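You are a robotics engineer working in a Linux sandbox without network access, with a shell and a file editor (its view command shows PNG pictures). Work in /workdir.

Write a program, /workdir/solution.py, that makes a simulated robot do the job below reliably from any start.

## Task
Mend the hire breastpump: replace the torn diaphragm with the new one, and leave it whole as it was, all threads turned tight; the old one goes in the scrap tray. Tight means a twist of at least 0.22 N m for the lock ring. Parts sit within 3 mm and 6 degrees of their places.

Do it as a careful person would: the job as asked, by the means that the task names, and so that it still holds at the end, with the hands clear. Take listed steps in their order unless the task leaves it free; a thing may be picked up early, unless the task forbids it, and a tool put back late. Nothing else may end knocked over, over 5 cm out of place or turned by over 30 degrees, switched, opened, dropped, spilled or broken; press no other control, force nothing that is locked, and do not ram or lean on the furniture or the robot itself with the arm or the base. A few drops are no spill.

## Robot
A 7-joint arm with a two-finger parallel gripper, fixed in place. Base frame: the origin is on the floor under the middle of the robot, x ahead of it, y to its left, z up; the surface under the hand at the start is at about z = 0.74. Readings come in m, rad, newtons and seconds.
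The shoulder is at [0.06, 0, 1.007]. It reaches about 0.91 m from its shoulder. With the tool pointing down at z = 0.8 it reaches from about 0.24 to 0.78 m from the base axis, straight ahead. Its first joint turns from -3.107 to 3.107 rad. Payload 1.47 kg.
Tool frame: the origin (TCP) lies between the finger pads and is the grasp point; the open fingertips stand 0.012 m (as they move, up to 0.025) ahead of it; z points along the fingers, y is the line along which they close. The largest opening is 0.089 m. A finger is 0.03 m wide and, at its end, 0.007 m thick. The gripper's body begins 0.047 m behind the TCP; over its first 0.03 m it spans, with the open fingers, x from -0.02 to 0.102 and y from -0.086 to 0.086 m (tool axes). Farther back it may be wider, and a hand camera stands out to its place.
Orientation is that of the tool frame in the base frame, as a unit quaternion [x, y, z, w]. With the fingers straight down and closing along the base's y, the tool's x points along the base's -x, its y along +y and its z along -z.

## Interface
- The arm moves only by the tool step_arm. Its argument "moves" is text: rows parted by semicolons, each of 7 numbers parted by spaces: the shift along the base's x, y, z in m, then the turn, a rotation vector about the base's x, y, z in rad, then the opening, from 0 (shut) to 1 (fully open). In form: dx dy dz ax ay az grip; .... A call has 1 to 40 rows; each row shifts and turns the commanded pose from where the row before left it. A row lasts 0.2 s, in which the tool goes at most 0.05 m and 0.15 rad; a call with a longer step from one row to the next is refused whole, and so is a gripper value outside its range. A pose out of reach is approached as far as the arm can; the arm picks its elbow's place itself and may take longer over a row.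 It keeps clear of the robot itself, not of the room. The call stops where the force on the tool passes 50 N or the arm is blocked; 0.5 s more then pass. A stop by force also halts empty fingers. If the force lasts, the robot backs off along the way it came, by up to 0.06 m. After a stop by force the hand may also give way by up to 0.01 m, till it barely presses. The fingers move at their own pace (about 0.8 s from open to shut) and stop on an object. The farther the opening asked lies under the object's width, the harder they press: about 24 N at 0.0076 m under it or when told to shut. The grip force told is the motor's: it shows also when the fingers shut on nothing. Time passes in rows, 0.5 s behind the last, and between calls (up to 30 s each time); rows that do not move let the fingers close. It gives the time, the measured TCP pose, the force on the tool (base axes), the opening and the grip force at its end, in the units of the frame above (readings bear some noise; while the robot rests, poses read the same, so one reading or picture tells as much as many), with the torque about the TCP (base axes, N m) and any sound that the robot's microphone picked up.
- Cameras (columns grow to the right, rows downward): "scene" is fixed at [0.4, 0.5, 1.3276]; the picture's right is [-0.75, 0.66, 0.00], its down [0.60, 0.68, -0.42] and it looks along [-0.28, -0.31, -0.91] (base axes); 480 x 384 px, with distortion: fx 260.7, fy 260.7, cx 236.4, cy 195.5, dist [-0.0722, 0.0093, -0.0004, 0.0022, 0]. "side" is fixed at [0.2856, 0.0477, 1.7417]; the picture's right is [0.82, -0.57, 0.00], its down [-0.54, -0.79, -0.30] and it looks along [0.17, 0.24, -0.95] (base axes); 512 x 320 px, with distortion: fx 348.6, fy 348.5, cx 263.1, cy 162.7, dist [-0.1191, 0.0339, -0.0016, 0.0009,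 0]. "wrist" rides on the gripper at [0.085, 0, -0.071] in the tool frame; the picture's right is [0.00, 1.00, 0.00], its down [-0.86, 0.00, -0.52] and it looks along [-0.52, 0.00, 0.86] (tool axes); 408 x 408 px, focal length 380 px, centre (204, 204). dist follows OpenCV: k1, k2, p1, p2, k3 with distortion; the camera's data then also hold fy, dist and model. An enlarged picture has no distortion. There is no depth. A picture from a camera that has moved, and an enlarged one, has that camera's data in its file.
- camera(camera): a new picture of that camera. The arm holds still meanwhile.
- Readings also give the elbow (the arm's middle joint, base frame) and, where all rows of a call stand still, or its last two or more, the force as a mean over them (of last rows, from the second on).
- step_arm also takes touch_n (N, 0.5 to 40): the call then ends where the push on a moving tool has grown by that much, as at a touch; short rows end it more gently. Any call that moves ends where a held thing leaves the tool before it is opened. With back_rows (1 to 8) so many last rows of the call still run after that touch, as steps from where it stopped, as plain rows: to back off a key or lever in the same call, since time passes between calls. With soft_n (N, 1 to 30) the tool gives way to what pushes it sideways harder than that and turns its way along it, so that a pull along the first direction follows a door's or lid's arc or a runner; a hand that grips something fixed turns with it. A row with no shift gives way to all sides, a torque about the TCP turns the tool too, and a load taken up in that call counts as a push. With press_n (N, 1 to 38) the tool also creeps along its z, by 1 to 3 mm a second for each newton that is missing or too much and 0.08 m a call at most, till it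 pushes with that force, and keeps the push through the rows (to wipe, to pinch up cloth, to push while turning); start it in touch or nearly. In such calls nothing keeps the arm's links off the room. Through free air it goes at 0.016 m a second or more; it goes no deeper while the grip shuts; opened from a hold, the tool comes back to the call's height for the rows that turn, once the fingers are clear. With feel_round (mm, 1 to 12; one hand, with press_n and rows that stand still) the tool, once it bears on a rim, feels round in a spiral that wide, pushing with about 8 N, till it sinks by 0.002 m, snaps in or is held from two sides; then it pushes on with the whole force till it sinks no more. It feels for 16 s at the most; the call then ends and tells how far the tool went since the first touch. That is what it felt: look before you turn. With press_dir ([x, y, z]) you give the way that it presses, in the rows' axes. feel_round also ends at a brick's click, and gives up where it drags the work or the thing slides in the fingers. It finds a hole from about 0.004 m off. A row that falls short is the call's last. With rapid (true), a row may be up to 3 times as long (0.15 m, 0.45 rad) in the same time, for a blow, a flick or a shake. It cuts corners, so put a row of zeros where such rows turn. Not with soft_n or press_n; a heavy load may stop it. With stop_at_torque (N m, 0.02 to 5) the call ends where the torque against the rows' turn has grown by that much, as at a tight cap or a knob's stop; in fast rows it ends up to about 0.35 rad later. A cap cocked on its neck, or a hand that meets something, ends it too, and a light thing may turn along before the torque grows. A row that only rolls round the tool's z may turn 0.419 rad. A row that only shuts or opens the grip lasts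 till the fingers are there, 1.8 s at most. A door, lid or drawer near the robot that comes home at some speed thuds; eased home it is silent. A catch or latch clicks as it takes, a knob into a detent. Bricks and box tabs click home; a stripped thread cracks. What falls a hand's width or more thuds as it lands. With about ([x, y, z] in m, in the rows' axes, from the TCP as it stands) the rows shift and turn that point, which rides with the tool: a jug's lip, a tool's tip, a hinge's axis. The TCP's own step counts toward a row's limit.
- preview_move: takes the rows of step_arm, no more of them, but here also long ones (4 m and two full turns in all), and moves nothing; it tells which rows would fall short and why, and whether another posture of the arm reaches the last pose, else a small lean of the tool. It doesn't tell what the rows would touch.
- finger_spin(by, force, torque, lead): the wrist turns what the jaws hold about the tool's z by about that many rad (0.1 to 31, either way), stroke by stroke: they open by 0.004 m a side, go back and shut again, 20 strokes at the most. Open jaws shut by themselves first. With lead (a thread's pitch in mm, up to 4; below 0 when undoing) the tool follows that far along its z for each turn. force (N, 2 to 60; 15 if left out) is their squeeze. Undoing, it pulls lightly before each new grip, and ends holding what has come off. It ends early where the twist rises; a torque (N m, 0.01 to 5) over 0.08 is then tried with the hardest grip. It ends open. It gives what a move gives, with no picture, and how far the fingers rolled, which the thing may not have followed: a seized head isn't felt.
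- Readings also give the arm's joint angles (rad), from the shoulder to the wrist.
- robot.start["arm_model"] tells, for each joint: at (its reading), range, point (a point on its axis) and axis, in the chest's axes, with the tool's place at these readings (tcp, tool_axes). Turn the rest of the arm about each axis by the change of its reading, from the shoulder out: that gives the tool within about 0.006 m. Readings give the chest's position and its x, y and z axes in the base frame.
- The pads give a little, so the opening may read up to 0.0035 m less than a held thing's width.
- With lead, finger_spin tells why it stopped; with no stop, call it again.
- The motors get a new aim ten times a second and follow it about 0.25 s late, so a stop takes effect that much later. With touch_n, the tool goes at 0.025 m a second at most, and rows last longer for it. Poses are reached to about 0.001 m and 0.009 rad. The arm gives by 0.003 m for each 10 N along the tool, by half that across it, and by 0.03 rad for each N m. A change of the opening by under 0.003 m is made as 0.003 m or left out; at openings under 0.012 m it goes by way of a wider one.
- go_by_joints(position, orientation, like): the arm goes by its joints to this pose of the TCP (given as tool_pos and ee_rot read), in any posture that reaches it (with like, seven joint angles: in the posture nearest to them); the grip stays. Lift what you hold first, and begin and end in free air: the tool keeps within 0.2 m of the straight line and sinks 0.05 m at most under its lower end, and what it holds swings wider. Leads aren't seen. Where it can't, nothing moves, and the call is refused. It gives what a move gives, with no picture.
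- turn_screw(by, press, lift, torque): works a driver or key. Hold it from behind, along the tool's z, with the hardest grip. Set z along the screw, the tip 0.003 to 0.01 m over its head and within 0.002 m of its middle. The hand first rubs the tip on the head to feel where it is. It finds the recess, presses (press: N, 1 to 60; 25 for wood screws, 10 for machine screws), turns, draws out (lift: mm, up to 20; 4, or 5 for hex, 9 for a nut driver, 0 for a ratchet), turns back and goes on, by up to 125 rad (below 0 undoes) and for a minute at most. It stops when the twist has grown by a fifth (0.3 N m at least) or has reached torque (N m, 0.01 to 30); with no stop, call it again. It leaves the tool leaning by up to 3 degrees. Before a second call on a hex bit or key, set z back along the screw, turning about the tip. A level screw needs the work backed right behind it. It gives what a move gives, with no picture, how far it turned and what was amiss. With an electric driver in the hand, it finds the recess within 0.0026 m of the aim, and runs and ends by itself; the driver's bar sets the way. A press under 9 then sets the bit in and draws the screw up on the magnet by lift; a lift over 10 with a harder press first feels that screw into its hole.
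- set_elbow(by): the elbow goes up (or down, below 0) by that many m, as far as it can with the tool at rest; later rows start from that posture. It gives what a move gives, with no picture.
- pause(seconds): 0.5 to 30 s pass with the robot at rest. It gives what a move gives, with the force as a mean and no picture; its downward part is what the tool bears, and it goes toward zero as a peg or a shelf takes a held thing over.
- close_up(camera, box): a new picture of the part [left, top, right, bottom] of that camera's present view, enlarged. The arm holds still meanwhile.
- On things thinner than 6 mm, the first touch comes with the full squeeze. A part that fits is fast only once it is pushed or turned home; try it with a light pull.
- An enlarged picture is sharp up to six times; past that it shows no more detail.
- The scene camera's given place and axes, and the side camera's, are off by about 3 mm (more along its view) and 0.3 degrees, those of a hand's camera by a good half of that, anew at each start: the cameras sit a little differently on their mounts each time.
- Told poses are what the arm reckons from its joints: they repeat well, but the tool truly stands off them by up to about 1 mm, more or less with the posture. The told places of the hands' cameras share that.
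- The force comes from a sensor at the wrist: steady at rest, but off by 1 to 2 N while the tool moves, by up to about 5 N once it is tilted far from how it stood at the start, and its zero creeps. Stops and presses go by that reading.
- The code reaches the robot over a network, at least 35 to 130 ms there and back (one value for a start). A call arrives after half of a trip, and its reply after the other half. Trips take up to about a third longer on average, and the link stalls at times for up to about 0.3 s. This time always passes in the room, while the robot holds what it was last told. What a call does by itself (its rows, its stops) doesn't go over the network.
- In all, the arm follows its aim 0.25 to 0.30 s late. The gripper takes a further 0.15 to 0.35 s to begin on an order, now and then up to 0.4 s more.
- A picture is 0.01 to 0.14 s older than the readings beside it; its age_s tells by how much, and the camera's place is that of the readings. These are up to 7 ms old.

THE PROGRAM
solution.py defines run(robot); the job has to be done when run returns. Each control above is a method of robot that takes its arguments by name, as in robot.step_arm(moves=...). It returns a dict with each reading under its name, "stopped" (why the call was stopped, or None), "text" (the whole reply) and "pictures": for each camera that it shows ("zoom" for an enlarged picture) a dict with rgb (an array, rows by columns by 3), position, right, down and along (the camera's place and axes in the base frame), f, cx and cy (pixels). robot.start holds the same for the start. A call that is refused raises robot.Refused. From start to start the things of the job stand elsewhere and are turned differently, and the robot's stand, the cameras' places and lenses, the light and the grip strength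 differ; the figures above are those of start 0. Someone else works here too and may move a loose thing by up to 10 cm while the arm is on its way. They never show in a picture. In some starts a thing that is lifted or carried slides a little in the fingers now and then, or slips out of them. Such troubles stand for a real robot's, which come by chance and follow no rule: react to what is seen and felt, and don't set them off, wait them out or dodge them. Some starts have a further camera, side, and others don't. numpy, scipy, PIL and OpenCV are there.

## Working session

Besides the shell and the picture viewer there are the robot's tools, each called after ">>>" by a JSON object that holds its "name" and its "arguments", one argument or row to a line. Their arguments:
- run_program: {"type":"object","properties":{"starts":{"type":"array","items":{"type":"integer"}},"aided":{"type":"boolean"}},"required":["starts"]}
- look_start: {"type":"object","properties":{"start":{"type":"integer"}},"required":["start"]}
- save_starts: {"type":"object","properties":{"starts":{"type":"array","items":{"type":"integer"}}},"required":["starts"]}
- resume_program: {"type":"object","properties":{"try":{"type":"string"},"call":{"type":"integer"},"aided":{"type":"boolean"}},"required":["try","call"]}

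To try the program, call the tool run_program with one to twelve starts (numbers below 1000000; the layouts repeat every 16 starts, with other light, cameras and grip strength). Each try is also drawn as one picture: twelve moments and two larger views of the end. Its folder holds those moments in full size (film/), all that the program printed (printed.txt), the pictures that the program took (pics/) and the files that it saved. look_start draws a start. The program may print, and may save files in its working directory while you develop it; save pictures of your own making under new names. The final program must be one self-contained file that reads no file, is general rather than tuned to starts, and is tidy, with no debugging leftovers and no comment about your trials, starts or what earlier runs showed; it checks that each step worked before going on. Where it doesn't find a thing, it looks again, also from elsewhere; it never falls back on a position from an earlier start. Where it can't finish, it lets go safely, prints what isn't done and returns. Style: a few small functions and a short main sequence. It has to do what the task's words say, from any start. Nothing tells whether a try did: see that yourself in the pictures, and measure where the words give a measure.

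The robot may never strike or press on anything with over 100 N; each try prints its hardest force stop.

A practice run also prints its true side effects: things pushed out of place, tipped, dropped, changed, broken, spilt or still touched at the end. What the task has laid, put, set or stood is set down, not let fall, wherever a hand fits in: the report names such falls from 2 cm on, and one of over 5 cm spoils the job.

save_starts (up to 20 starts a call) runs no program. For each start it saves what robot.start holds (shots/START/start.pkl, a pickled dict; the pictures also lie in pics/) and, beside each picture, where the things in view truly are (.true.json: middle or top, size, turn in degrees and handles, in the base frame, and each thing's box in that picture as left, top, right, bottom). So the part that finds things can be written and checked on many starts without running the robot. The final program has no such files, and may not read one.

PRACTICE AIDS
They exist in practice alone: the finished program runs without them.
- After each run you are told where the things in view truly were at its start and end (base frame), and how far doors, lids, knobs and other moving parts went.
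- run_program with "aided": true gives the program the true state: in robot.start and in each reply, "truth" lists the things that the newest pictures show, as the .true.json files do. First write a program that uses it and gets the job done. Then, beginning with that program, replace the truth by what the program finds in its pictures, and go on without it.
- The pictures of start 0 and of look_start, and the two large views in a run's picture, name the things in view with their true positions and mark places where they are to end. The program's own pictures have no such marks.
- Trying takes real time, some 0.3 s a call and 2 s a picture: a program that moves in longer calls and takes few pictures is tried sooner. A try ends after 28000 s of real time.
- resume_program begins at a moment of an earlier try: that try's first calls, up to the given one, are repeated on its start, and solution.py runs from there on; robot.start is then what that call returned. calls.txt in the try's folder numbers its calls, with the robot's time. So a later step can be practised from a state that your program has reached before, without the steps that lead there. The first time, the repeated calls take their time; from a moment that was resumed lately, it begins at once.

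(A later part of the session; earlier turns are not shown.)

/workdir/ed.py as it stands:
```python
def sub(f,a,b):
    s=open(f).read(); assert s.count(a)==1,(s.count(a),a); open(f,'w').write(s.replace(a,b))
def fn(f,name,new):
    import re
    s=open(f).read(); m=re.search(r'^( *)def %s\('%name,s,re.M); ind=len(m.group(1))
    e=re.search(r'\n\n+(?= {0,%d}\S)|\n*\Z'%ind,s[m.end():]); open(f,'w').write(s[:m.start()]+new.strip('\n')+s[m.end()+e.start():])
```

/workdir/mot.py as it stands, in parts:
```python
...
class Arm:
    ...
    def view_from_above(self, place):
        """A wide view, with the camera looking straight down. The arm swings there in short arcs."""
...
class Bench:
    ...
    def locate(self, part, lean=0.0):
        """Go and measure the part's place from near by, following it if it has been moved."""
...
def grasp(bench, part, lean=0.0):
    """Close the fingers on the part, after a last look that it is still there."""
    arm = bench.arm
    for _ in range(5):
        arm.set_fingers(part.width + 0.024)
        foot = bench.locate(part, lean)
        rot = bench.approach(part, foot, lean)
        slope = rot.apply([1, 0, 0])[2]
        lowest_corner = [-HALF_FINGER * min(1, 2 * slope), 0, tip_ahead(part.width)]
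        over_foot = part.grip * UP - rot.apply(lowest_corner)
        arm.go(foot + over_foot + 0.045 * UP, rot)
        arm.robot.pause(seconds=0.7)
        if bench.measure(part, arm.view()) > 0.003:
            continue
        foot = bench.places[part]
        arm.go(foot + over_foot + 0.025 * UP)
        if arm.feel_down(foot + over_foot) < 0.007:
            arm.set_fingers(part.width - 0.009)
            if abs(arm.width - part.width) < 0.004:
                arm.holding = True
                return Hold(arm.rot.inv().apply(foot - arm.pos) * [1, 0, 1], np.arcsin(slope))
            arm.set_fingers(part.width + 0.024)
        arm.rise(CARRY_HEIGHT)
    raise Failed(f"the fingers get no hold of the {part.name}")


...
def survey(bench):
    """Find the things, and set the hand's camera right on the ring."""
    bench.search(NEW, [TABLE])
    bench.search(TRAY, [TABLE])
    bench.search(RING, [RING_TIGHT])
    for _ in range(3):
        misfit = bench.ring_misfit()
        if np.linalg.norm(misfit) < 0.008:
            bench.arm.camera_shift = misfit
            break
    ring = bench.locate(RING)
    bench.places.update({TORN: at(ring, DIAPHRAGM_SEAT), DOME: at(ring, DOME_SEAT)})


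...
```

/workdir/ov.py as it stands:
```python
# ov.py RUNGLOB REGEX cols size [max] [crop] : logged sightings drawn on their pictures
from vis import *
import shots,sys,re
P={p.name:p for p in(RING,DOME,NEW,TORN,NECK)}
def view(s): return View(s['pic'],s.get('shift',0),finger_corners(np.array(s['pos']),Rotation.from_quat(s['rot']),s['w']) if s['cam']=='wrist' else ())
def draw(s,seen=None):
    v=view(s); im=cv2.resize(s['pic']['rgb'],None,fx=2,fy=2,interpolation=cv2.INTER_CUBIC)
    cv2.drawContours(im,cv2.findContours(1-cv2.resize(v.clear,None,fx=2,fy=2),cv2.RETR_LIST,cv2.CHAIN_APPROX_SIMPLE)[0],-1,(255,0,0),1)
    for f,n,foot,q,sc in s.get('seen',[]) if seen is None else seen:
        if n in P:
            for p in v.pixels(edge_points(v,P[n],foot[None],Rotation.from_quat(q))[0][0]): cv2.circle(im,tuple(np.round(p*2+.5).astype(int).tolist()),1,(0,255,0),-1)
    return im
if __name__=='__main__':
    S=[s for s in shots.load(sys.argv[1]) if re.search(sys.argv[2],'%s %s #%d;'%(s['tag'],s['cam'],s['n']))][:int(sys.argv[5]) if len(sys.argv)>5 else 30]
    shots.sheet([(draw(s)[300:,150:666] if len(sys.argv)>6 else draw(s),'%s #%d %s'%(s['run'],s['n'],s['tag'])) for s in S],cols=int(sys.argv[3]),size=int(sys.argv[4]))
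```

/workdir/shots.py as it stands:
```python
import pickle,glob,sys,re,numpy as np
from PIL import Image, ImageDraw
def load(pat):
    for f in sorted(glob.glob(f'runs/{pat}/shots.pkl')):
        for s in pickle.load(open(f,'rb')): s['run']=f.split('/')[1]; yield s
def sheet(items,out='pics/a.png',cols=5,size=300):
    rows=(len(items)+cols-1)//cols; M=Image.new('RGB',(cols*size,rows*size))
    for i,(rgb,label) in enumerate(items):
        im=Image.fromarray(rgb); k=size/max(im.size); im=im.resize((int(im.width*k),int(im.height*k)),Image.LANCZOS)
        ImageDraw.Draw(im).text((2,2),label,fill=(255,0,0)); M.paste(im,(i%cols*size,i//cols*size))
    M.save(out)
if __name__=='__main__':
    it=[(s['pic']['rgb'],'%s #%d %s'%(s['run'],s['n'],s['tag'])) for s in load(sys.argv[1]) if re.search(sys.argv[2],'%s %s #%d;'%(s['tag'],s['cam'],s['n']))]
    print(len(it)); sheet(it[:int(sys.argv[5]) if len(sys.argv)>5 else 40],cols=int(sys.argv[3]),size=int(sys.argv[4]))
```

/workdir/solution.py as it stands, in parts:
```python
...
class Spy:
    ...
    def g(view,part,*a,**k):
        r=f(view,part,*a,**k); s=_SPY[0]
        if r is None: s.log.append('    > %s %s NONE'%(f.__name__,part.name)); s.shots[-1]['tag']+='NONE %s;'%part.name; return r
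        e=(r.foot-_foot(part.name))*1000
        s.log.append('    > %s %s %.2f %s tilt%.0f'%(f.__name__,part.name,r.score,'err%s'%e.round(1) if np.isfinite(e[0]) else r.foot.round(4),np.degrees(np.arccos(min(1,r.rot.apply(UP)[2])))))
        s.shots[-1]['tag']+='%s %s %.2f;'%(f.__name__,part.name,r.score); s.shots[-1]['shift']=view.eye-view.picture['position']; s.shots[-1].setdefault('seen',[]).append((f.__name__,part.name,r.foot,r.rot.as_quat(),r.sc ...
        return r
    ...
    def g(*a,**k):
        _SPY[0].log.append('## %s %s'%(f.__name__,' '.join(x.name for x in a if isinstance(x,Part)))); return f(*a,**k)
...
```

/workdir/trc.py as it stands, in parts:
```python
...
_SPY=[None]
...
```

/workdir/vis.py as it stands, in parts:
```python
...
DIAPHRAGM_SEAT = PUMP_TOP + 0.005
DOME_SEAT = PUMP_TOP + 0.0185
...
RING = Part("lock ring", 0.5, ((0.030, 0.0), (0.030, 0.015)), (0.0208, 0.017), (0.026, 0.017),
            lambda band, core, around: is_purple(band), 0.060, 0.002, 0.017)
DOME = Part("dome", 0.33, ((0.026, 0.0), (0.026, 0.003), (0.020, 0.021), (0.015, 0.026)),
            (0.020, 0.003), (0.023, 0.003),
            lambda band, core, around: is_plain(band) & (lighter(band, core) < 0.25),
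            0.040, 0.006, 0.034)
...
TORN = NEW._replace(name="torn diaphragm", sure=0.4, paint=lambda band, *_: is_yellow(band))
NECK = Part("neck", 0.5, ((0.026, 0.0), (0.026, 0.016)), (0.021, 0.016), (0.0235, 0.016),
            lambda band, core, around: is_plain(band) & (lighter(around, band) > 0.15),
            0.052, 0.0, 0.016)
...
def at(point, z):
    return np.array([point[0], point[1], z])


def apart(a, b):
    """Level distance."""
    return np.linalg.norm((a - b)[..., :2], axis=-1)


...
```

>>> {"name": "run_program", "arguments": {
  "starts": [2,6,7,9,10,11],
  "aided": true
}}

```text
start 2: the program ran to its end; ended at 372 s after 167 calls; force stops 0; side effects: none; picture: runs/046_start2/film.png
truly, at the start (base frame, m): hire breastpump middle [0.438, 0.241, 0.782], turned -17.0 degrees; new diaphragm middle [0.186, 0.479, 0.754], turned -67.0 degrees; pump dome middle [0.442, 0.252, 0.843], turned -17.0 degrees; lock ring middle [0.442, 0.253, 0.824], turned -17.0 degrees; torn diaphragm middle [0.442, 0.252, 0.827], turned -17.0 degrees; scrap top [0.714, 0.205, 0.744], turned -45.0 degrees; scrap tray middle [0.714, 0.205, 0.754], turned -45.0 degrees
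truly, at the end (base frame, m): hire breastpump middle [0.438, 0.241, 0.782], turned -17.0 degrees; new diaphragm middle [0.441, 0.253, 0.827], turned -41.0 degrees; pump dome middle [0.441, 0.252, 0.843], turned -21.0 degrees; lock ring middle [0.442, 0.252, 0.824], turned -32.0 degrees; torn diaphragm middle [0.714, 0.204, 0.758], turned -32.0 degrees; scrap top [0.714, 0.205, 0.744], turned -45.0 degrees; scrap tray middle [0.714, 0.205, 0.754], turned -45.0 degrees; leaflet middle [0.677, 0.529, 0.873], turned -47.0 degrees
The pump is mended.

start 6: the program ran to its end; ended at 367 s after 177 calls; force stops 0; side effects: none; picture: runs/046_start6/film.png
truly, at the start (base frame, m): hire breastpump middle [0.412, 0.397, 0.782], turned -19.0 degrees; new diaphragm middle [0.287, 0.692, 0.754], turned -91.0 degrees; pump dome middle [0.416, 0.409, 0.843], turned -19.0 degrees; lock ring middle [0.416, 0.409, 0.824], turned -19.0 degrees; torn diaphragm middle [0.416, 0.409, 0.827], turned -19.0 degrees; scrap top [0.679, 0.311, 0.744], turned -45.0 degrees
truly, at the end (base frame, m): hire breastpump middle [0.412, 0.397, 0.782], turned -19.0 degrees; new diaphragm middle [0.417, 0.409, 0.827], turned -129.0 degrees; pump dome middle [0.415, 0.408, 0.843], turned -21.0 degrees; lock ring middle [0.416, 0.409, 0.824], turned 155.0 degrees; torn diaphragm middle [0.677, 0.311, 0.758], turned -40.0 degrees; scrap top [0.679, 0.311, 0.744], turned -45.0 degrees; leaflet middle [0.657, 0.633, 0.873], turned -55.0 degrees; scrap tray middle [0.679, 0.311, 0.754], turned -45.0 degrees
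The pump is mended.

start 7: the program ran to its end; ended at 384 s after 168 calls; force stops 0; side effects: none; picture: runs/046_start7/film.png
truly, at the start (base frame, m): hire breastpump middle [0.44, 0.005, 0.782], turned -33.0 degrees; new diaphragm middle [0.729, 0.263, 0.754], turned -160.0 degrees; pump dome middle [0.446, 0.015, 0.843], turned -33.0 degrees; lock ring middle [0.446, 0.015, 0.824], turned -33.0 degrees; torn diaphragm middle [0.446, 0.015, 0.827], turned -33.0 degrees; scrap top [0.55, -0.36, 0.744], turned -90.0 degrees
truly, at the end (base frame, m): hire breastpump middle [0.44, 0.005, 0.782], turned -33.0 degrees; new diaphragm middle [0.446, 0.014, 0.827], turned 180.0 degrees; pump dome middle [0.446, 0.014, 0.843], turned -32.0 degrees; lock ring middle [0.446, 0.015, 0.824], turned -44.0 degrees; torn diaphragm middle [0.549, -0.359, 0.758], turned -68.0 degrees; scrap top [0.55, -0.36, 0.744], turned -90.0 degrees; leaflet middle [0.769, -0.142, 0.873], turned -102.0 degrees
The pump is mended.

start 9: the program ran to its end; ended at 371 s after 183 calls; force stops 0; side effects: none; picture: runs/046_start9/film.png
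truly, at the start (base frame, m): hire breastpump middle [0.364, 0.21, 0.782], turned -35.0 degrees; new diaphragm middle [0.304, 0.441, 0.754], turned 43.0 degrees; pump dome middle [0.371, 0.22, 0.843], turned -35.0 degrees; lock ring middle [0.371, 0.22, 0.824], turned -35.0 degrees; torn diaphragm middle [0.371, 0.22, 0.827], turned -35.0 degrees; scrap top [0.679, 0.17, 0.744], turned -45.0 degrees; scrap tray middle [0.679, 0.17, 0.754], turned -45.0 degrees
truly, at the end (base frame, m): hire breastpump middle [0.364, 0.21, 0.782], turned -35.0 degrees; new diaphragm middle [0.37, 0.219, 0.827], turned -98.0 degrees; pump dome middle [0.371, 0.22, 0.843], turned -34.0 degrees; lock ring middle [0.371, 0.22, 0.824], turned -42.0 degrees; torn diaphragm middle [0.679, 0.168, 0.758], turned -53.0 degrees; scrap top [0.679, 0.17, 0.744], turned -45.0 degrees; leaflet middle [0.588, 0.514, 0.873], turned -60.0 degrees; scrap tray middle [0.679, 0.17, 0.754], turned -45.0 degrees
The pump is mended.

start 10: the program ran to its end; ended at 183 s after 91 calls; force stops 0; side effects: none; picture: runs/046_start10/film.png
truly, at the start (base frame, m): hire breastpump middle [0.478, 0.221, 0.782], turned -21.0 degrees; new diaphragm middle [0.343, 0.395, 0.754], turned -33.0 degrees; pump dome middle [0.482, 0.233, 0.843], turned -21.0 degrees; lock ring middle [0.482, 0.233, 0.824], turned -21.0 degrees; torn diaphragm middle [0.482, 0.233, 0.827], turned -21.0 degrees; scrap top [0.75, 0.17, 0.744], turned -45.0 degrees; scrap tray middle [0.75, 0.17, 0.754], turned -45.0 degrees
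truly, at the end (base frame, m): hire breastpump middle [0.478, 0.221, 0.782], turned -21.0 degrees; new diaphragm middle [0.343, 0.395, 0.754], turned -33.0 degrees; pump dome middle [0.489, 0.227, 0.844], turned -6.0 degrees; lock ring middle [0.573, 0.043, 0.748], turned -71.0 degrees; torn diaphragm middle [0.482, 0.232, 0.828], turned -20.0 degrees; scrap top [0.75, 0.17, 0.744], turned -45.0 degrees; scrap tray middle [0.75, 0.17, 0.754], turned -45.0 degrees
Stopped: the fingers get no hold of the dome. Not done: take off the dome, scrap the torn diaphragm, seat the new diaphragm, put the dome back, screw the lock ring tight

start 11: the program ran to its end; ended at 358 s after 167 calls; force stops 0; side effects: none; picture: runs/046_start11/film.png
truly, at the start (base frame, m): hire breastpump middle [0.438, 0.317, 0.782], turned 10.0 degrees; new diaphragm middle [0.381, 0.577, 0.754], turned -101.0 degrees; pump dome middle [0.436, 0.328, 0.843], turned 10.0 degrees; lock ring middle [0.436, 0.328, 0.824], turned 10.0 degrees; torn diaphragm middle [0.436, 0.328, 0.827], turned 10.0 degrees; scrap top [0.714, 0.205, 0.744], turned -45.0 degrees
truly, at the end (base frame, m): hire breastpump middle [0.438, 0.317, 0.782], turned 10.0 degrees; new diaphragm middle [0.436, 0.328, 0.827], turned -97.0 degrees; pump dome middle [0.436, 0.328, 0.843], turned 7.0 degrees; lock ring middle [0.436, 0.328, 0.824], turned 179.0 degrees; torn diaphragm middle [0.713, 0.206, 0.758], turned -19.0 degrees; scrap top [0.715, 0.205, 0.744], turned -45.0 degrees; leaflet middle [0.674, 0.51, 0.873], turned -43.0 degrees; scrap tray middle [0.715, 0.205, 0.754], turned -45.0 degrees
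The pump is mended.
```

```bash
cd /workdir; ./sm '046*'; ./lg 046_start10 "## grasp dome" 42; python3 ov.py 046_start10 'dome' 4 330 4
```

```text
046_start10 j3=1.2 ^ ^ ^ Gr STOP#35 Gd peel DROP#52 ^ . Gd let_go
046_start11 j3=1.3 ^ ^ ^ Gr STOP#34 Gd ^ peel . STOP#62 Gt STOP#82 Gn STOP#105 Gd STOP#124 Gr Gr
046_start2 j3=0.7 ^ ^ ^ ^ ^ Gr STOP#36 Gd peel . STOP#62 Gt STOP#82 Gn STOP#105 Gd STOP#124 Gr Gr
046_start6 j3=1.0 ^ ^ ^ Gr STOP#35 Gd peel . STOP#55 . STOP#67 Gt STOP#88 Gn STOP#115 Gd STOP#134 Gr Gr
046_start7 j3=0.4 ^ ^ ^ ^ Gr STOP#36 Gd peel . STOP#61 Gt STOP#81 Gn STOP#104 feel Gd STOP#125 Gr Gr
046_start9 j3=0.8 ^ ^ ^ Gr STOP#34 Gd peel . STOP#78 Gt STOP#98 Gn STOP#121 Gd STOP#140 Gr Gr
## grasp dome
40  t122 [.544,.052,.8342] F[-.1,.0,-.1] w.0644/0 j[-.   .1  .5]
41  t124 [.5437,.0522,.9084] F[.4,-.1,-.1] w.0644/0 j[-.   .1  .4]
42  t126 [.4569,.2179,.9222] F[.3,-.1,-.2] w.0644/0 j[.2 .3 . ]
    > spot dome .55 err[ .7 -.3 -.5] tilt0
44  t127 [.4824,.2327,.9008] F[.1,.0,.0] w.0644/0 j[.2 .3 . ]
45 pause{'seconds': .7} t128 [.4827,.2329,.9012] F[-.1,.2,.0] w.0644/0 j[.2 .3 . ]
    > spot dome .53 err[ .8 -.3 -.5] tilt0
47  t130 [.4824,.2335,.8817] F[.1,.0,.1] w.0644/0 j[.2 .3 .1]
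48 {'touch_n': 4} t132 [.4832,.2334,.8561] F[.3,-.3,.1] w.0644/0 j[.2 .3 .1]
49  t134 [.4832,.2334,.8562] F[.2,-.2,.1] w.0396/21 j[.2 .3 .1]
## peel 
50  t136 [.4833,.2329,.8563] F[-2.0,5.4,.2]T[.17,.1,.04] w.0400/22 j[.2 .3 .1]
  pump dome [.482,.232,.844] tilt0 yaw-20 rel[-1.6  .3 12.3]
  torn d [.482,.232,.828] tilt0 yaw-20 rel[-1.6  .4 28.3]
51  t145 [.4862,.2257,.8735] F[.9,.2,3.3]T[.11,-.01,-.02] w.0357/20 j[.2 .3 . ]
  pump dome [.489,.228,.844] tilt1 yaw-6 rel[ 3.5 -.7 29.5]
52  t146 [.481,.2228,.8743] F[.6,.5,1.9]T[.02,-.02,-.01] w.0331/4 j[.2 .3 . ] STOP:stopped in row 5: the held thing left the tool; the commanded pose is now the measured 
  pump dome [.489,.227,.843] tilt0 yaw-6 rel[ 8.7  .1 31.4]
53  t148 [.4815,.2223,.873] F[.3,-.1,.2] w.0888/0 j[.2 .3 . ]
54  t149 [.4814,.2226,.9073] F[.2,.0,-.1] w.0888/0 j[.2 .3 . ]
55  t151 [.4812,.2228,1.0786] F[.0,.0,-.4] w.0888/0 j[ .2  .3 -. ]
56 go_by_joints t153 [.4461,.204,1.0802] F[.1,-.4,.9] w.0888/0 j[ .5  .  -. ]
    > spot dome .74 err[  62.3 -146.1   -.5] tilt0
## grasp dome
58  t155 [.4461,.2041,1.0801] F[.1,-.1,.5] w.0639/0 j[ .5  .  -. ]
59  t158 [.5215,.0766,.9221] F[.4,.0,.1] w.0639/0 j[ .3 -.2 -. ]
    > spot dome .57 err[  95.  -169.4   -.5] tilt0
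61  t159 [.5536,.0547,.9221] F[.0,.3,-.1] w.0639/0 j[ .3 -.2 -. ]
    > spot dome .72 err[ 105.1 -177.9   -.5] tilt0
63  t160 [.5943,.0493,.9011] F[.5,.0,.4] w.0639/0 j[ .3 -.2 -. ]
64 pause{'seconds': .7} t161 [.5936,.0498,.9011] F[.1,.0,.0] w.0639/0 j[ .3 -.2 -. ]
    > spot dome .63 err[ 121.7 -179.3   -.5] tilt0
66  t162 [.5936,.0498,.9011] F[-.1,.0,.2] w.0639/0 j[ .3 -.2 -. ]
67  t164 [.5808,.0446,.9209] F[.1,-.1,.0] w.0639/0 j[ .3 -.2 -. ]
    > spot dome .74 err[ 114.  -181.    -.5] tilt0
69  t165 [.6035,.0461,.9007] F[.2,-.2,.0] w.0639/0 j[ .2 -.2 -. ]
70 pause{'seconds': .7} t167 [.6033,.0461,.901] F[.3,-.2,.2] w.0639/0 j[ .2 -.2 -. ]
    > spot dome .66 err[ 125.6 -180.7   -.5] tilt0
72  t168 [.6033,.0461,.9009] F[.0,-.2,.3] w.0639/0 j[ .2 -.2 -. ]
73  t169 [.5845,.0441,.9211] F[.1,-.1,-.2] w.0639/0 j[ .3 -.2 -. ]
    > spot dome .74 err[ 115.4 -181.8   -.5] tilt0
```

View /workdir/pics/a.png

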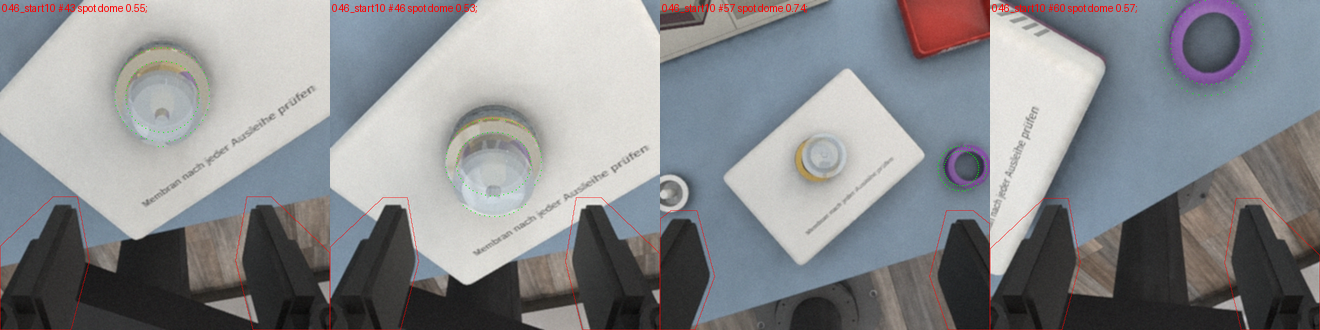

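```bash
cd /workdir && python3 - <<'E'
from ed import *
f='mot.py'
sub(f,'''    arm = bench.arm
    seat, rot = arm.pos, arm.aim_rot
    front, side, _ = rot.as_matrix().T
    near_edge = bench.places[DOME] + 0.006''','''    arm, dome = bench.arm, bench.places[DOME]
    if 0.004 < apart(dome, bench.places.setdefault(TORN, at(dome, DIAPHRAGM_SEAT))) < 0.02:
        return  # a dome that lies askew after a slip has parted already
    seat, rot = arm.pos, arm.aim_rot
    front, side, _ = rot.as_matrix().T
    near_edge = dome + 0.006''')
sub(f,'''    ring = bench.locate(RING)
    bench.places.update({TORN: at(ring, DIAPHRAGM_SEAT), DOME: at(ring, DOME_SEAT)})
''','''    bench.places[DOME] = at(bench.places[RING], DOME_SEAT)
''')
E
cat > wide.py <<'E'

_move=move
def move(bench,part,*a,**k):
    _move(bench,part,*a,**k)
    if part is RING and a: return
    for p in (bench.places[part]*0.7+0.3*bench.places[NECK],bench.places[NECK]+[0.03,-0.04,0]):
        bench.arm.view_from_above(p); _SPY[0].shots[-1]['tag']+='WIDE;'
E
./mk wide.py; sed -i "s/elif tag=='lower' and/elif tag=='set_down' and/" sm; python3 an.py '0[1-4]*' 30 | grep -i "drop\|left" | head; cat ev.py | head -30
```

```text
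013_start11 j3 -0.1 0.6 0.6 0.5 0.5 | slide#53 torn diaphragm [-1.   5.9 -7.5] t0; DROP#68 after look torn diaphragm; moved#81 pump dome [-0.008  0.003 -0.046] t0 (lost torn diaphragm); moved#81 torn diaphragm [-0.004  0.001 -0.046] t0 (lost torn diaphragm); moved#95 pump dome [-0.001  0.    -0.046] t0 (lost torn diaphragm); slide#113 pump dome [ 0.6 -0.1 -2.5] t22; slide#113 torn diaphragm [ 6.3 -0.1  1.5] t23; slide#139 pump dome [-0.2 -0.7  2.2] t18; slide#149 new diaphragm [-1.7 -0.7 -1.7] t23; slide#151 pump dome [ 0.7 -0.8  2.3] t21; slide#200 lock ring [-0.3  0.8 -3.6] t0
013_start13 j3 0. 0.8 0.7 0.8 1.1 | slide#49 torn diaphragm [ 0.5 -0.4 -4.1] t0; slide#65 pump dome [ 0.8 -0.6  3.1] t4; moved#70 pump dome [ 0.005  0.011 -0.042] t0 (lost torn diaphragm); moved#70 torn diaphragm [ 0.     0.003 -0.042] t0 (lost torn diaphragm); DROP#78 after look torn diaphragm; moved#78 pump dome [-0.011 -0.022  0.003] t0 (look torn diaphragm); slide#90 pump dome [-1.1 -2.4 -0.2] t3; moved#95 pump dome [-0.004 -0.004 -0.041] t0 (lost torn diaphragm); moved#109 pump dome [ 0.    -0.001 -0.047] t0 (lost torn diaphragm)
013_start3 j3 -0. -0.9 -0.6 -2. -1.1 | slide#13 lock ring [ 0.9 -0.7 -5.3] t1; slide#38 pump dome [-0.4 -0.3 -3.1] t0; DROP#62 after held torn diaphragm; moved#62 torn diaphragm [ 0.079 -0.191 -0.124] t0 (held torn diaphragm)
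013_start4 j3 0. 0.7 0.5 0.5 0.4 | DROP#72 after look torn diaphragm; DROP#86 after look torn diaphragm; moved#105 pump dome [ 0.     0.001 -0.026] t0 (lost torn diaphragm); moved#105 torn diaphragm [ 0.     0.    -0.026] t0 (lost torn diaphragm); slide#167 pump dome [ 2.7  0.  -0.8] t28; slide#167 torn diaphragm [ 2.6  0.  -0.8] t28; moved#169 pump dome [-0.095  0.061 -0.062] t169 (down neck lock ring); moved#169 lock ring [-0.132  0.074 -0.106] t102 (down neck lock ring); moved#169 torn diaphragm [-0.053  0.035 -0.034] t143 (down neck lock ring); moved#170 pump dome [-0.011  0.004 -0.052] t147 (down neck lock ring); moved#170 lock ring [ 0.02   0.085 -0.001] t90 (down neck lock ring); moved#171 lock ring [0.029 0.068 0.   ] t90 (down neck lock ring); moved#174 torn diaphragm [-0.001 -0.031  0.   ] t143 (placed neck lock ring)
013_start6 j3 0. 1.3 1. 0.7 1.2 | slide#52 torn diaphragm [ 0.1 -0.1 -3.9] t0; moved#73 pump dome [-0.001 -0.003 -0.044] t0 (lost torn diaphragm); moved#73 torn diaphragm [ 0.     0.    -0.044] t0 (lost torn diaphragm); slide#82 pump dome [-0.6 -0.8  4.1] t1; moved#87 pump dome [ 0.     0.001 -0.042] t0 (lost torn diaphragm); DROP#96 after look torn diaphragm; slide#110 new diaphragm [-0.8  0.2  3. ] t0
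013_start8 j3 -0.2 0.3 0.3 0.5 0.4 | moved#77 pump dome [-0.001  0.002 -0.043] t0 (lost torn diaphragm); moved#85 pump dome [-0.012 -0.016  0.001] t0 (look torn diaphragm); DROP#99 after held torn diaphragm; moved#99 pump dome [ 0.007  0.008 -0.042] t43 (held torn diaphragm); DROP#126 after look torn diaphragm; slide#126 pump dome [-0.5  3.1 17.5] t40; moved#186 pump dome [-0.001  0.     0.039] t55 (down neck pump dome); moved#186 torn diaphragm [-0.001  0.     0.04 ] t2 (down neck pump dome); moved#187 pump dome [ 0.026 -0.022  0.045] t55 (down neck pump dome); moved#187 torn diaphragm [ 0.026 -0.022  0.044] t2 (down neck pump dome); moved#189 pump dome [-0.153 -0.066 -0.047] t55 (placed neck pump dome); moved#189 torn diaphragm [-0.153 -0.066 -0.047] t2 (placed neck pump dome); moved#190 pump dome [-0.001  0.001 -0.076] t55 (placed neck pump dome); moved#190 torn diaphragm [ 0.     0.    -0.075] t2 (placed neck pump dome); moved#192 pump dome [ 0.086 -0.1   -0.058] t115 (look lock ring); moved#193 pump dome [ 0.008  0.023 -0.004] t146 (look lock ring); moved#193 lock ring [ 0.054 -0.032 -0.001] t0 (look lock ring); moved#193 torn diaphragm [-0.014  0.028 -0.042] t2 (look lock ring); moved#194 torn diaphragm [ 0.001  0.    -0.026] t0 (look lock ring); moved#195 torn diaphragm [-0.001 -0.001  0.139] t1 (look lock ring); moved#196 torn diaphragm [ 0.062 -0.055  0.004] t2 (look lock ring); moved#197 torn diaphragm [-0.001  0.001 -0.075] t2 (look lock ring); moved#200 torn diaphragm [-0.008  0.029 -0.043] t1 (look lock ring); moved#202 torn diaphragm [-0.005 -0.002  0.125] t2 (look lock ring); moved#203 torn diaphragm [ 0.019 -0.026  0.002] t1 (look lock ring); moved#204 torn diaphragm [ 0.     0.    -0.075] t1 (look lock ring); moved#207 torn diaphragm [ 0.004  0.032 -0.036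] t1 (look lock ring); moved#210 torn diaphragm [-0.014 -0.005  0.047] t3 (look lock ring); moved#212 torn diaphragm [0.003 0.002 0.078] t3 (held lock ring); moved#213 torn diaphragm [0.078 0.058 0.001] t6 (held lock ring)
013_start9 j3 0. 0.1 0.1 0.4 0.3 | slide#48 torn diaphragm [-0.3  0.5 -4.4] t0; moved#69 pump dome [ 0.     0.    -0.026] t0 (lost torn diaphragm); moved#69 torn diaphragm [-0.001  0.    -0.026] t0 (lost torn diaphragm); DROP#78 after look torn diaphragm; DROP#92 after look torn diaphragm
022_start3 j3 | slide#35 lock ring [ 0.1  0.6 -3.3] t1; DROP#98 after set_down new diaphragm neck; DROP#114 after set_down new diaphragm neck; moved#114 new diaphragm [-0.027  0.005 -0.128] t0 (set_down new diaphragm neck)
046_start10 j3 | slide#51 pump dome [ 5.1 -1.  17.2] t1; DROP#52 after peel 
from vis import *
import shots,sys,time,collections
P={'lock ring':RING,'pump dome':DOME,'new diaphragm':NEW,'torn diaphragm':TORN}
def foot(s,n):
    t=s['T'][n]; return np.array(t['centre'])-[0,0,t['size'][2]/2]
def view(s,d=np.zeros(3)):
    R=Rotation.from_quat(s['rot']); return View(s['pic'],R.apply(d),finger_corners(np.array(s['pos']),R,s['w'])),R
def draw(v,part,f):
    im=cv2.resize(v.picture['rgb'],None,fx=2,fy=2); im[cv2.resize(v.clear,None,fx=2,fy=2)==0]//=2
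    for p in v.pixels(edge_points(v,part,f.foot[None],f.rot)[0][0]): cv2.circle(im,tuple(np.round(p*2+.5).astype(int).tolist()),2,(0,255,0),-1)
    return im
if __name__=='__main__':
    runs=collections.defaultdict(list)
    for s in shots.load(sys.argv[1]):
        if s['cam']=='wrist' and s['tag']: runs[s['run']].append(s)
    res=collections.defaultdict(list); ims=collections.defaultdict(list)
    for run,S in runs.items():
        E=[]
        for s in S:
            n=[k for k in P if s['tag'].endswith(k)]
            if n and s['tag'].startswith('look') and s['T'][n[0]]['tilt']<2 and n[0]!='pump dome':
                v,R=view(s); t=foot(s,n[0]); f=spot(v,P[n[0]],t,0.01,[t[2]])
                if f.score>.5: f=refine(v,P[n[0]],f.foot,f.rot,np.eye(3)); E.append(R.inv().apply(t-f.foot))
        if not E: continue
        d=np.median(E,0); print(run,np.round(d*1000,1),end='; ')
        for s in S:
            n=[k for k in P if s['tag'].endswith(k)]
            if not n or s['T'][n[0]]['tilt']>2: continue
            n=n[0]; v,R=view(s,d); t=foot(s,n); k=s['tag'].split()[0]; jobs=[]
            if k in('look','placed','final'): jobs.append((P[n],t))
```

>>> {"name": "run_program", "arguments": {
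  "starts": [10,12,13,14,15,16,17,20],
  "aided": true
}}

```text
start 10: the program ran to its end; ended at 268 s after 103 calls; force stops 0; side effects: none; picture: runs/047_start10/film.png
truly, at the start (base frame, m): hire breastpump middle [0.478, 0.221, 0.782], turned -21.0 degrees; new diaphragm middle [0.343, 0.395, 0.754], turned -33.0 degrees; pump dome middle [0.482, 0.233, 0.843], turned -21.0 degrees; lock ring middle [0.482, 0.233, 0.824], turned -21.0 degrees; torn diaphragm middle [0.482, 0.233, 0.827], turned -21.0 degrees; scrap top [0.75, 0.17, 0.744], turned -45.0 degrees; scrap tray middle [0.75, 0.17, 0.754], turned -45.0 degrees
truly, at the end (base frame, m): hire breastpump middle [0.478, 0.221, 0.782], turned -21.0 degrees; new diaphragm middle [0.343, 0.395, 0.754], turned -33.0 degrees; pump dome middle [0.481, 0.232, 0.847], turned -25.0 degrees; lock ring middle [0.573, 0.043, 0.748], turned -70.0 degrees; torn diaphragm middle [0.483, 0.233, 0.831], turned -25.0 degrees; scrap top [0.75, 0.17, 0.744], turned -45.0 degrees; scrap tray middle [0.75, 0.17, 0.754], turned -45.0 degrees; leaflet middle [0.603, 0.535, 0.873], turned -42.0 degrees
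Stopped: the torn diaphragm sticks to the dome. Not done: take off the dome, scrap the torn diaphragm, seat the new diaphragm, put the dome back, screw the lock ring tight

start 12: the program ran to its end; ended at 415 s after 195 calls; force stops 0; side effects: none; picture: runs/047_start12/film.png
truly, at the start (base frame, m): hire breastpump middle [0.551, 0.359, 0.782], turned -9.0 degrees; new diaphragm middle [0.431, 0.517, 0.754], turned 98.0 degrees; pump dome middle [0.553, 0.371, 0.843], turned -9.0 degrees; lock ring middle [0.553, 0.371, 0.824], turned -9.0 degrees; torn diaphragm middle [0.553, 0.371, 0.827], turned -9.0 degrees; scrap top [0.82, 0.24, 0.744], turned -45.0 degrees
truly, at the end (base frame, m): hire breastpump middle [0.551, 0.359, 0.782], turned -9.0 degrees; new diaphragm middle [0.553, 0.371, 0.827], turned 81.0 degrees; pump dome middle [0.553, 0.37, 0.843], turned -9.0 degrees; lock ring middle [0.553, 0.371, 0.824], turned -15.0 degrees; torn diaphragm middle [0.82, 0.239, 0.758], turned -92.0 degrees; scrap top [0.821, 0.24, 0.744], turned -45.0 degrees; leaflet middle [0.737, 0.572, 0.873], turned -49.0 degrees; scrap tray middle [0.821, 0.24, 0.754], turned -45.0 degrees
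The pump is mended.

start 13: the program ran to its end; ended at 388 s after 191 calls; force stops 0; side effects: none; picture: runs/047_start13/film.png
truly, at the start (base frame, m): hire breastpump middle [0.448, 0.42, 0.782], turned -26.0 degrees; new diaphragm middle [0.318, 0.564, 0.754], turned -171.0 degrees; pump dome middle [0.454, 0.43, 0.843], turned -26.0 degrees; lock ring middle [0.454, 0.43, 0.824], turned -26.0 degrees; torn diaphragm middle [0.454, 0.43, 0.827], turned -26.0 degrees; scrap top [0.714, 0.276, 0.744], turned -45.0 degrees
truly, at the end (base frame, m): hire breastpump middle [0.449, 0.42, 0.782], turned -26.0 degrees; new diaphragm middle [0.454, 0.43, 0.827], turned 87.0 degrees; pump dome middle [0.454, 0.43, 0.843], turned -26.0 degrees; lock ring middle [0.454, 0.43, 0.824], turned 146.0 degrees; torn diaphragm middle [0.716, 0.274, 0.758], turned -52.0 degrees; scrap top [0.715, 0.276, 0.744], turned -45.0 degrees; leaflet middle [0.63, 0.623, 0.873], turned -43.0 degrees; scrap tray middle [0.715, 0.276, 0.754], turned -45.0 degrees
The pump is mended.

start 14: the program ran to its end; ended at 391 s after 194 calls; force stops 0; side effects: none; picture: runs/047_start14/film.png
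truly, at the start (base frame, m): hire breastpump middle [0.543, 0.245, 0.782], turned -2.0 degrees; new diaphragm middle [0.414, 0.471, 0.754], turned 132.0 degrees; pump dome middle [0.543, 0.257, 0.843], turned -2.0 degrees; lock ring middle [0.543, 0.257, 0.824], turned -2.0 degrees; torn diaphragm middle [0.543, 0.257, 0.827], turned -2.0 degrees; scrap top [0.82, 0.17, 0.744], turned -45.0 degrees; scrap tray middle [0.82, 0.17, 0.754], turned -45.0 degrees
truly, at the end (base frame, m): hire breastpump middle [0.543, 0.245, 0.782], turned -3.0 degrees; new diaphragm middle [0.543, 0.258, 0.827], turned 107.0 degrees; pump dome middle [0.543, 0.258, 0.843], turned -4.0 degrees; lock ring middle [0.543, 0.257, 0.824], turned 173.0 degrees; torn diaphragm middle [0.821, 0.169, 0.758], turned -8.0 degrees; scrap top [0.821, 0.169, 0.744], turned -45.0 degrees; leaflet middle [0.774, 0.511, 0.873], turned -44.0 degrees; scrap tray middle [0.821, 0.169, 0.754], turned -45.0 degrees
The pump is mended.

start 15: the program ran to its end; ended at 185 s after 82 calls; force stops 0; side effects: none; picture: runs/047_start15/film.png
truly, at the start (base frame, m): hire breastpump middle [0.44, 0.285, 0.782], turned -54.0 degrees; new diaphragm middle [0.304, 0.493, 0.754], turned 69.0 degrees; pump dome middle [0.45, 0.292, 0.843], turned -54.0 degrees; lock ring middle [0.45, 0.292, 0.824], turned -54.0 degrees; torn diaphragm middle [0.45, 0.292, 0.827], turned -54.0 degrees; scrap top [0.785, 0.205, 0.744], turned -45.0 degrees
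truly, at the end (base frame, m): hire breastpump middle [0.44, 0.285, 0.782], turned -54.0 degrees; new diaphragm middle [0.304, 0.493, 0.754], turned 69.0 degrees; pump dome middle [0.263, 0.395, 0.77], turned -46.0 degrees; lock ring middle [0.561, 0.113, 0.748], turned 79.0 degrees; torn diaphragm middle [0.263, 0.395, 0.754], turned -46.0 degrees; scrap top [0.785, 0.205, 0.744], turned -45.0 degrees
Stopped: the dome doesn't go into its place. Not done: take off the dome, scrap the torn diaphragm, seat the new diaphragm, put the dome back, screw the lock ring tight

start 16: the program ran to its end; ended at 384 s after 192 calls; force stops 0; side effects: none; picture: runs/047_start16/film.png
truly, at the start (base frame, m): hire breastpump middle [0.267, 0.35, 0.782], turned -74.0 degrees; new diaphragm middle [0.32, 0.581, 0.754], turned -122.0 degrees; pump dome middle [0.279, 0.353, 0.843], turned -74.0 degrees; lock ring middle [0.279, 0.353, 0.824], turned -74.0 degrees; torn diaphragm middle [0.279, 0.353, 0.827], turned -74.0 degrees; scrap top [0.46, 0.206, 0.744], turned 72.0 degrees; scrap tray middle [0.46, 0.206, 0.754], turned 72.0 degrees; leaflet middle [0.635, 0.463, 0.873], turned -25.0 degrees
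truly, at the end (base frame, m): hire breastpump middle [0.267, 0.35, 0.782], turned -74.0 degrees; new diaphragm middle [0.278, 0.352, 0.827], turned -108.0 degrees; pump dome middle [0.279, 0.352, 0.843], turned -74.0 degrees; lock ring middle [0.279, 0.353, 0.824], turned -85.0 degrees; torn diaphragm middle [0.46, 0.206, 0.758], turned -98.0 degrees; scrap top [0.46, 0.207, 0.744], turned 72.0 degrees; scrap tray middle [0.46, 0.207, 0.754], turned 72.0 degrees; leaflet middle [0.635, 0.463, 0.873], turned -25.0 degrees
The pump is mended.

start 17: the program ran to its end; ended at 387 s after 190 calls; force stops 0; side effects: none; picture: runs/047_start17/film.png
truly, at the start (base frame, m): hire breastpump middle [0.337, 0.351, 0.782], turned -80.0 degrees; new diaphragm middle [0.138, 0.738, 0.754], turned -32.0 degrees; pump dome middle [0.348, 0.353, 0.843], turned -80.0 degrees; lock ring middle [0.348, 0.353, 0.824], turned -80.0 degrees; torn diaphragm middle [0.348, 0.353, 0.827], turned -80.0 degrees; scrap top [0.608, 0.24, 0.744], turned -45.0 degrees
truly, at the end (base frame, m): hire breastpump middle [0.337, 0.351, 0.782], turned -80.0 degrees; new diaphragm middle [0.348, 0.353, 0.827], turned -65.0 degrees; pump dome middle [0.349, 0.353, 0.843], turned -75.0 degrees; lock ring middle [0.348, 0.353, 0.824], turned -97.0 degrees; torn diaphragm middle [0.608, 0.241, 0.758], turned -107.0 degrees; scrap top [0.609, 0.241, 0.744], turned -45.0 degrees; leaflet middle [0.639, 0.507, 0.873], turned -44.0 degrees; scrap tray middle [0.609, 0.241, 0.754], turned -45.0 degrees
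The pump is mended.

start 20: the program ran to its end; ended at 412 s after 206 calls; force stops 0; side effects: none; picture: runs/047_start20/film.png
truly, at the start (base frame, m): hire breastpump middle [0.451, 0.474, 0.782], turned -43.0 degrees; new diaphragm middle [0.334, 0.605, 0.754], turned 147.0 degrees; pump dome middle [0.459, 0.482, 0.843], turned -43.0 degrees; lock ring middle [0.459, 0.482, 0.824], turned -43.0 degrees; torn diaphragm middle [0.459, 0.482, 0.827], turned -43.0 degrees; scrap top [0.75, 0.311, 0.744], turned -45.0 degrees
truly, at the end (base frame, m): hire breastpump middle [0.451, 0.474, 0.782], turned -43.0 degrees; new diaphragm middle [0.46, 0.483, 0.827], turned 87.0 degrees; pump dome middle [0.459, 0.483, 0.843], turned -48.0 degrees; lock ring middle [0.459, 0.482, 0.824], turned -33.0 degrees; torn diaphragm middle [0.751, 0.311, 0.758], turned -66.0 degrees; scrap top [0.75, 0.312, 0.744], turned -45.0 degrees; leaflet middle [0.755, 0.605, 0.873], turned -33.0 degrees; scrap tray middle [0.75, 0.312, 0.754], turned -45.0 degrees
The pump is mended.
```

```bash
cd /workdir; ./sm '047*'; ./lg 047_start10 "## peel" 36 | cut -c1-110; ./lg 047_start15 "## peel" 20 | cut -c1-110; python3 - <<'E'
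import shots,numpy as np
it=[]
for s in shots.load('04[67]*'):
    d=s['T'].get('pump dome')
    if s['cam']=='wrist' and not s['tag'] and d and 0.86<d['centre'][2]<0.87 and s['n']<62:
        t=s['T']['torn diaphragm']; it.append((s['pic']['rgb'][110:330,94:314],'%s #%d z%.3f t%d'%(s['run'],s['n'],t['centre'][2],t['tilt'])))
shots.sheet(it,cols=6,size=220)
E
```

```text
047_start10 j3=1.2 ^ ^ ^ Gr t ^ ^ Gd peel . STOP#58 . STOP#64 . . STOP#76 . . STOP#88 . STOP#94 . STOP#100 let_go STOP#101
047_start12 j3=1.1 ^ ^ ^ ^ Gr t ^ ^ Gd peel . t ^ ^ Gt t ^ ^ Gn t ^ ^ Gd t ^ ^ Gr notouch Gr
047_start13 j3=0.9 ^ ^ ^ Gr t ^ ^ Gd peel . t ^ ^ Gt t ^ ^ Gn t feel ^ ^ Gd t ^ ^ Gr notouch Gr
047_start14 j3=1.2 ^ ^ ^ Gr t ^ ^ Gd peel . t ^ ^ Gt t ^ ^ Gn t ^ ^ Gd t ^ ^ Gr notouch Gr
047_start15 j3=1.0 ^ ^ ^ ^ Gr t ^ ^ Gd peel . t t t t let_go STOP#80
047_start16 j3=0.8 ^ ^ ^ Gr t ^ ^ Gd peel . t ^ ^ Gt t ^ ^ Gn t feel ^ ^ Gd t ^ ^ Gr notouch Gr
047_start17 j3=0.9 ^ ^ ^ ^ Gr t ^ ^ Gd peel . t ^ ^ Gt t ^ ^ Gn t feel ^ ^ Gd t ^ ^ Gr notouch Gr
047_start20 j3=0.8 ^ ^ ^ Gr t ^ ^ Gd peel . DROP#61 ^ Gd t ^ ^ Gt t ^ ^ Gn t ^ ^ Gd t ^ ^ Gr notouch Gr
## peel 
53  t139 [.4831,.2318,.8567] F[-2.4,5.5,.3]T[.18,.09,.03] w.0396/18 j[.1 .4 .1]
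  pump dome [.483,.232,.844] tilt0 yaw-20 rel[-.  -.1 12.7]
  torn d [.483,.232,.828] tilt0 yaw-20 rel[-.  -.  28.7]
54  t147 [.4848,.2248,.8727] F[.1,.1,-.3] w.0400/19 j[.1 .4 . ]
  pump dome [.484,.224,.858] tilt6 yaw-20 rel[-1.1  .3 14.7]
  torn d [.485,.225,.843] tilt6 yaw-20 rel[ .2 -.1 29.7]
55  t149 [.4766,.222,.8723] F[.4,.2,-.1] w.0400/18 j[.1 .4 . ]
  pump dome [.476,.221,.858] tilt6 yaw-20 rel[-1.   .6 14.3]
  torn d [.477,.223,.842] tilt6 yaw-20 rel[ .8 -.7 30.3]
56  t151 [.4813,.2316,.8792] F[-.1,-.1,-.2] w.0400/18 j[.1 .4 .1]
  pump dome [.481,.231,.865] tilt6 yaw-20 rel[-.6  .4 14.2]
  torn d [.482,.232,.849] tilt6 yaw-20 rel[ .8 -.  30.2]
58 {'touch_n': 4} t154 [.4819,.2317,.8591] F[.1,.1,.6] w.0400/19 j[.1 .4 .1] STOP:stopped in row 9: touch
  pump dome [.481,.231,.845] tilt4 yaw-21 rel[-1.1  .2 14.1]
  torn d [.482,.232,.829] tilt4 yaw-21 rel[ .2 -.2 30.1]
59  t155 [.4813,.2334,.8589] F[1.9,-4.7,3.3]T[-.21,-.03,.04] w.0400/18 j[.1 .4 .1]
  pump dome [.481,.233,.845] tilt3 yaw-21 rel[-.5  .1 13.9]
  torn d [.481,.233,.829] tilt3 yaw-21 rel[-.5  .  29.9]
60  t164 [.4789,.2401,.8722] F[.1,-.1,-.5] w.0396/18 j[.1 .4 .1]
  pump dome [.479,.24,.858] tilt4 yaw-22 rel[ .   .1 14.2]
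  torn d [.48,.24,.842] tilt4 yaw-22 rel[ .9  .6 30.2]
61  t165 [.4727,.2343,.8729] F[.1,.2,-.2] w.0396/18 j[.1 .4 .1]
  pump dome [.472,.234,.858] tilt4 yaw-22 rel[-.8 -.1 14.9]
  torn d [.473,.234,.842] tilt4 yaw-22 rel[ .1  .4 30.9]
62  t167 [.4827,.2332,.8792] F[.1,-.2,-.1] w.0396/18 j[.1 .4 .1]
  pump dome [.482,.233,.865] tilt4 yaw-22 rel[-.7 -.2 14.2]
  torn d [.483,.233,.849] tilt4 yaw-22 rel[ .2  .3 30.2]
64 {'touch_n': 4} t169 [.4831,.2333,.8634] F[.0,-.2,-.1] w.0396/18 j[.1 .4 .1] STOP:stopped in row 9: touch
  pump dome [.483,.233,.849] tilt4 yaw-22 rel[-.2  .2 14.4]
  torn d [.484,.233,.833] tilt4 yaw-22 rel[ .6  .7 30.4]
65  t171 [.4828,.233,.8627] F[-7.6,2.7,11.3]T[.02,.13,.05] w.0396/18 j[.1 .4 .1]
  pump dome [.482,.232,.848] tilt5 yaw-21 rel[-1.3  .5 14.7]
66  t179 [.4849,.2249,.872] F[.0,.1,.0] w.0396/18 j[.1 .4 . ]
  pump dome [.484,.224,.858] tilt5 yaw-22 rel[-1.3  .3 14. ]
  torn d [.486,.225,.842] tilt5 yaw-22 rel[ 1.   .4 30. ]
## peel 
53  t130 [.4499,.2921,.8564] F[-2.5,4.8,-.3]T[.25,.13,-.03] w.0399/23 j[ .8 -.2 -. ]
54  t138 [.4518,.2867,.8726] F[-.5,2.6,1.0]T[.21,.08,-.01] w.0399/22 j[ .8 -.2 -. ]
  pump dome [.452,.287,.859] tilt1 yaw-54 rel[ .3 -.1 13.6]
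  torn d [.451,.288,.835] tilt20 yaw-53 rel[-.1 -1.4 37.6]
55  t140 [.4461,.2834,.8747] F[1.7,3.1,2.1]T[.21,-.05,-.01] w.0399/23 j[ .8 -.2 -. ]
  pump dome [.445,.283,.861] tilt10 yaw-53 rel[-1.3 -.3 13.7]
  torn d [.449,.287,.838] tilt24 yaw-48 rel[ 4.  -1.1 36.8]
56  t142 [.4473,.291,.8791] F[.1,-.3,-.3] w.0399/23 j[ .8 -.2 -. ]
  pump dome [.446,.29,.866] tilt11 yaw-53 rel[-1.7  .  13.1]
  torn d [.45,.295,.842] tilt24 yaw-48 rel[ 4.5 -1.6 37.1]
57  t143 [.4501,.2927,.8782] F[.3,-.4,-.6] w.0399/23 j[ .8 -.2 -. ]
  pump dome [.449,.292,.865] tilt11 yaw-53 rel[-1.3 -.1 13.2]
  torn d [.453,.296,.841] tilt24 yaw-48 rel[ 4.2 -.9 37.2]
## set_down dome
59  t144 [.4496,.2925,.9077] F[.2,.0,-.6] w.0399/22 j[ .8 -.2 -. ]
  pump dome [.449,.292,.895] tilt11 yaw-53 rel[-.8  .  12.7]
  torn d [.452,.296,.871] tilt24 yaw-48 rel[ 3.9 -1.4 36.7]
60  t147 [.2375,.372,.9081] F[.4,-.4,-.1] w.0399/23 j[1.  .1 .4]
  pump dome [.236,.371,.895] tilt11 yaw-50 rel[-1.8 -.1 13.1]
```

View /workdir/pics/a.png

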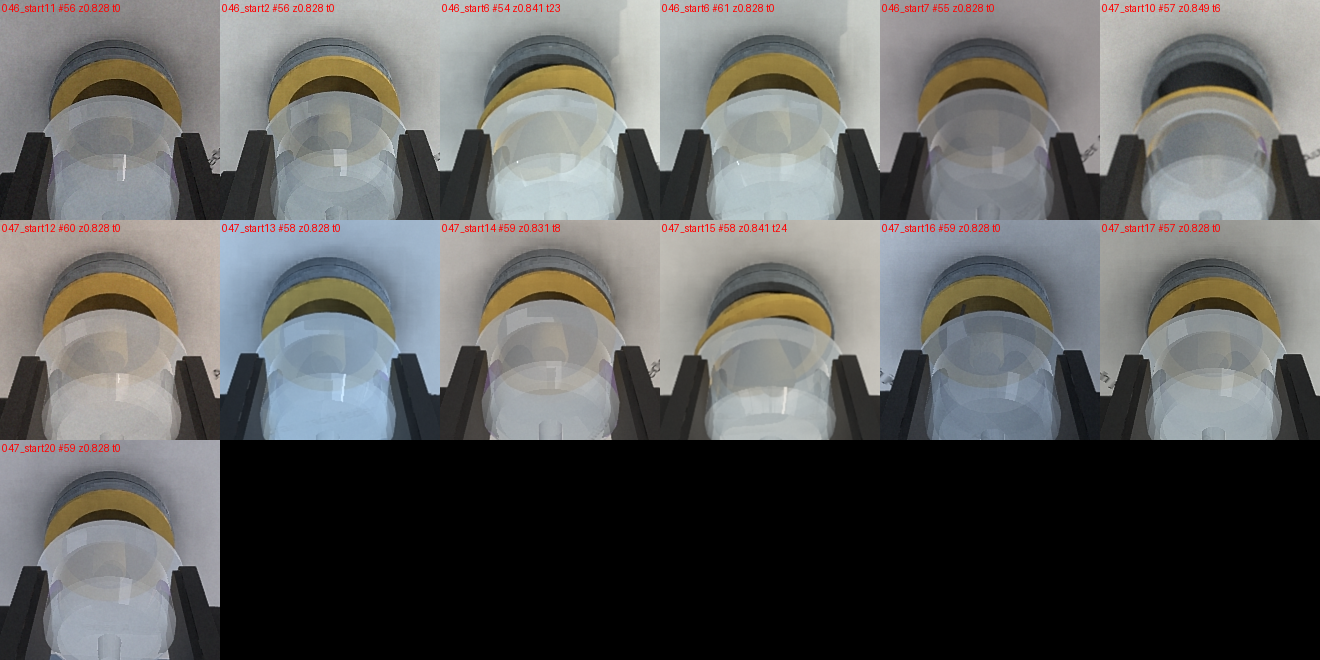

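```bash
cd /workdir; cat base3.txt exp0.txt > solution.py; cat >> solution.py <<'E'
    g[0]=0
    cto(5*Y,3)
    for i in range(7):
        cto(cmd[0]+2*Z+0.4*Y,6); log[-1]+=' g%.0f'%last[0]['grip_force']
    show('pull')
E
```

```text
(no output)
```

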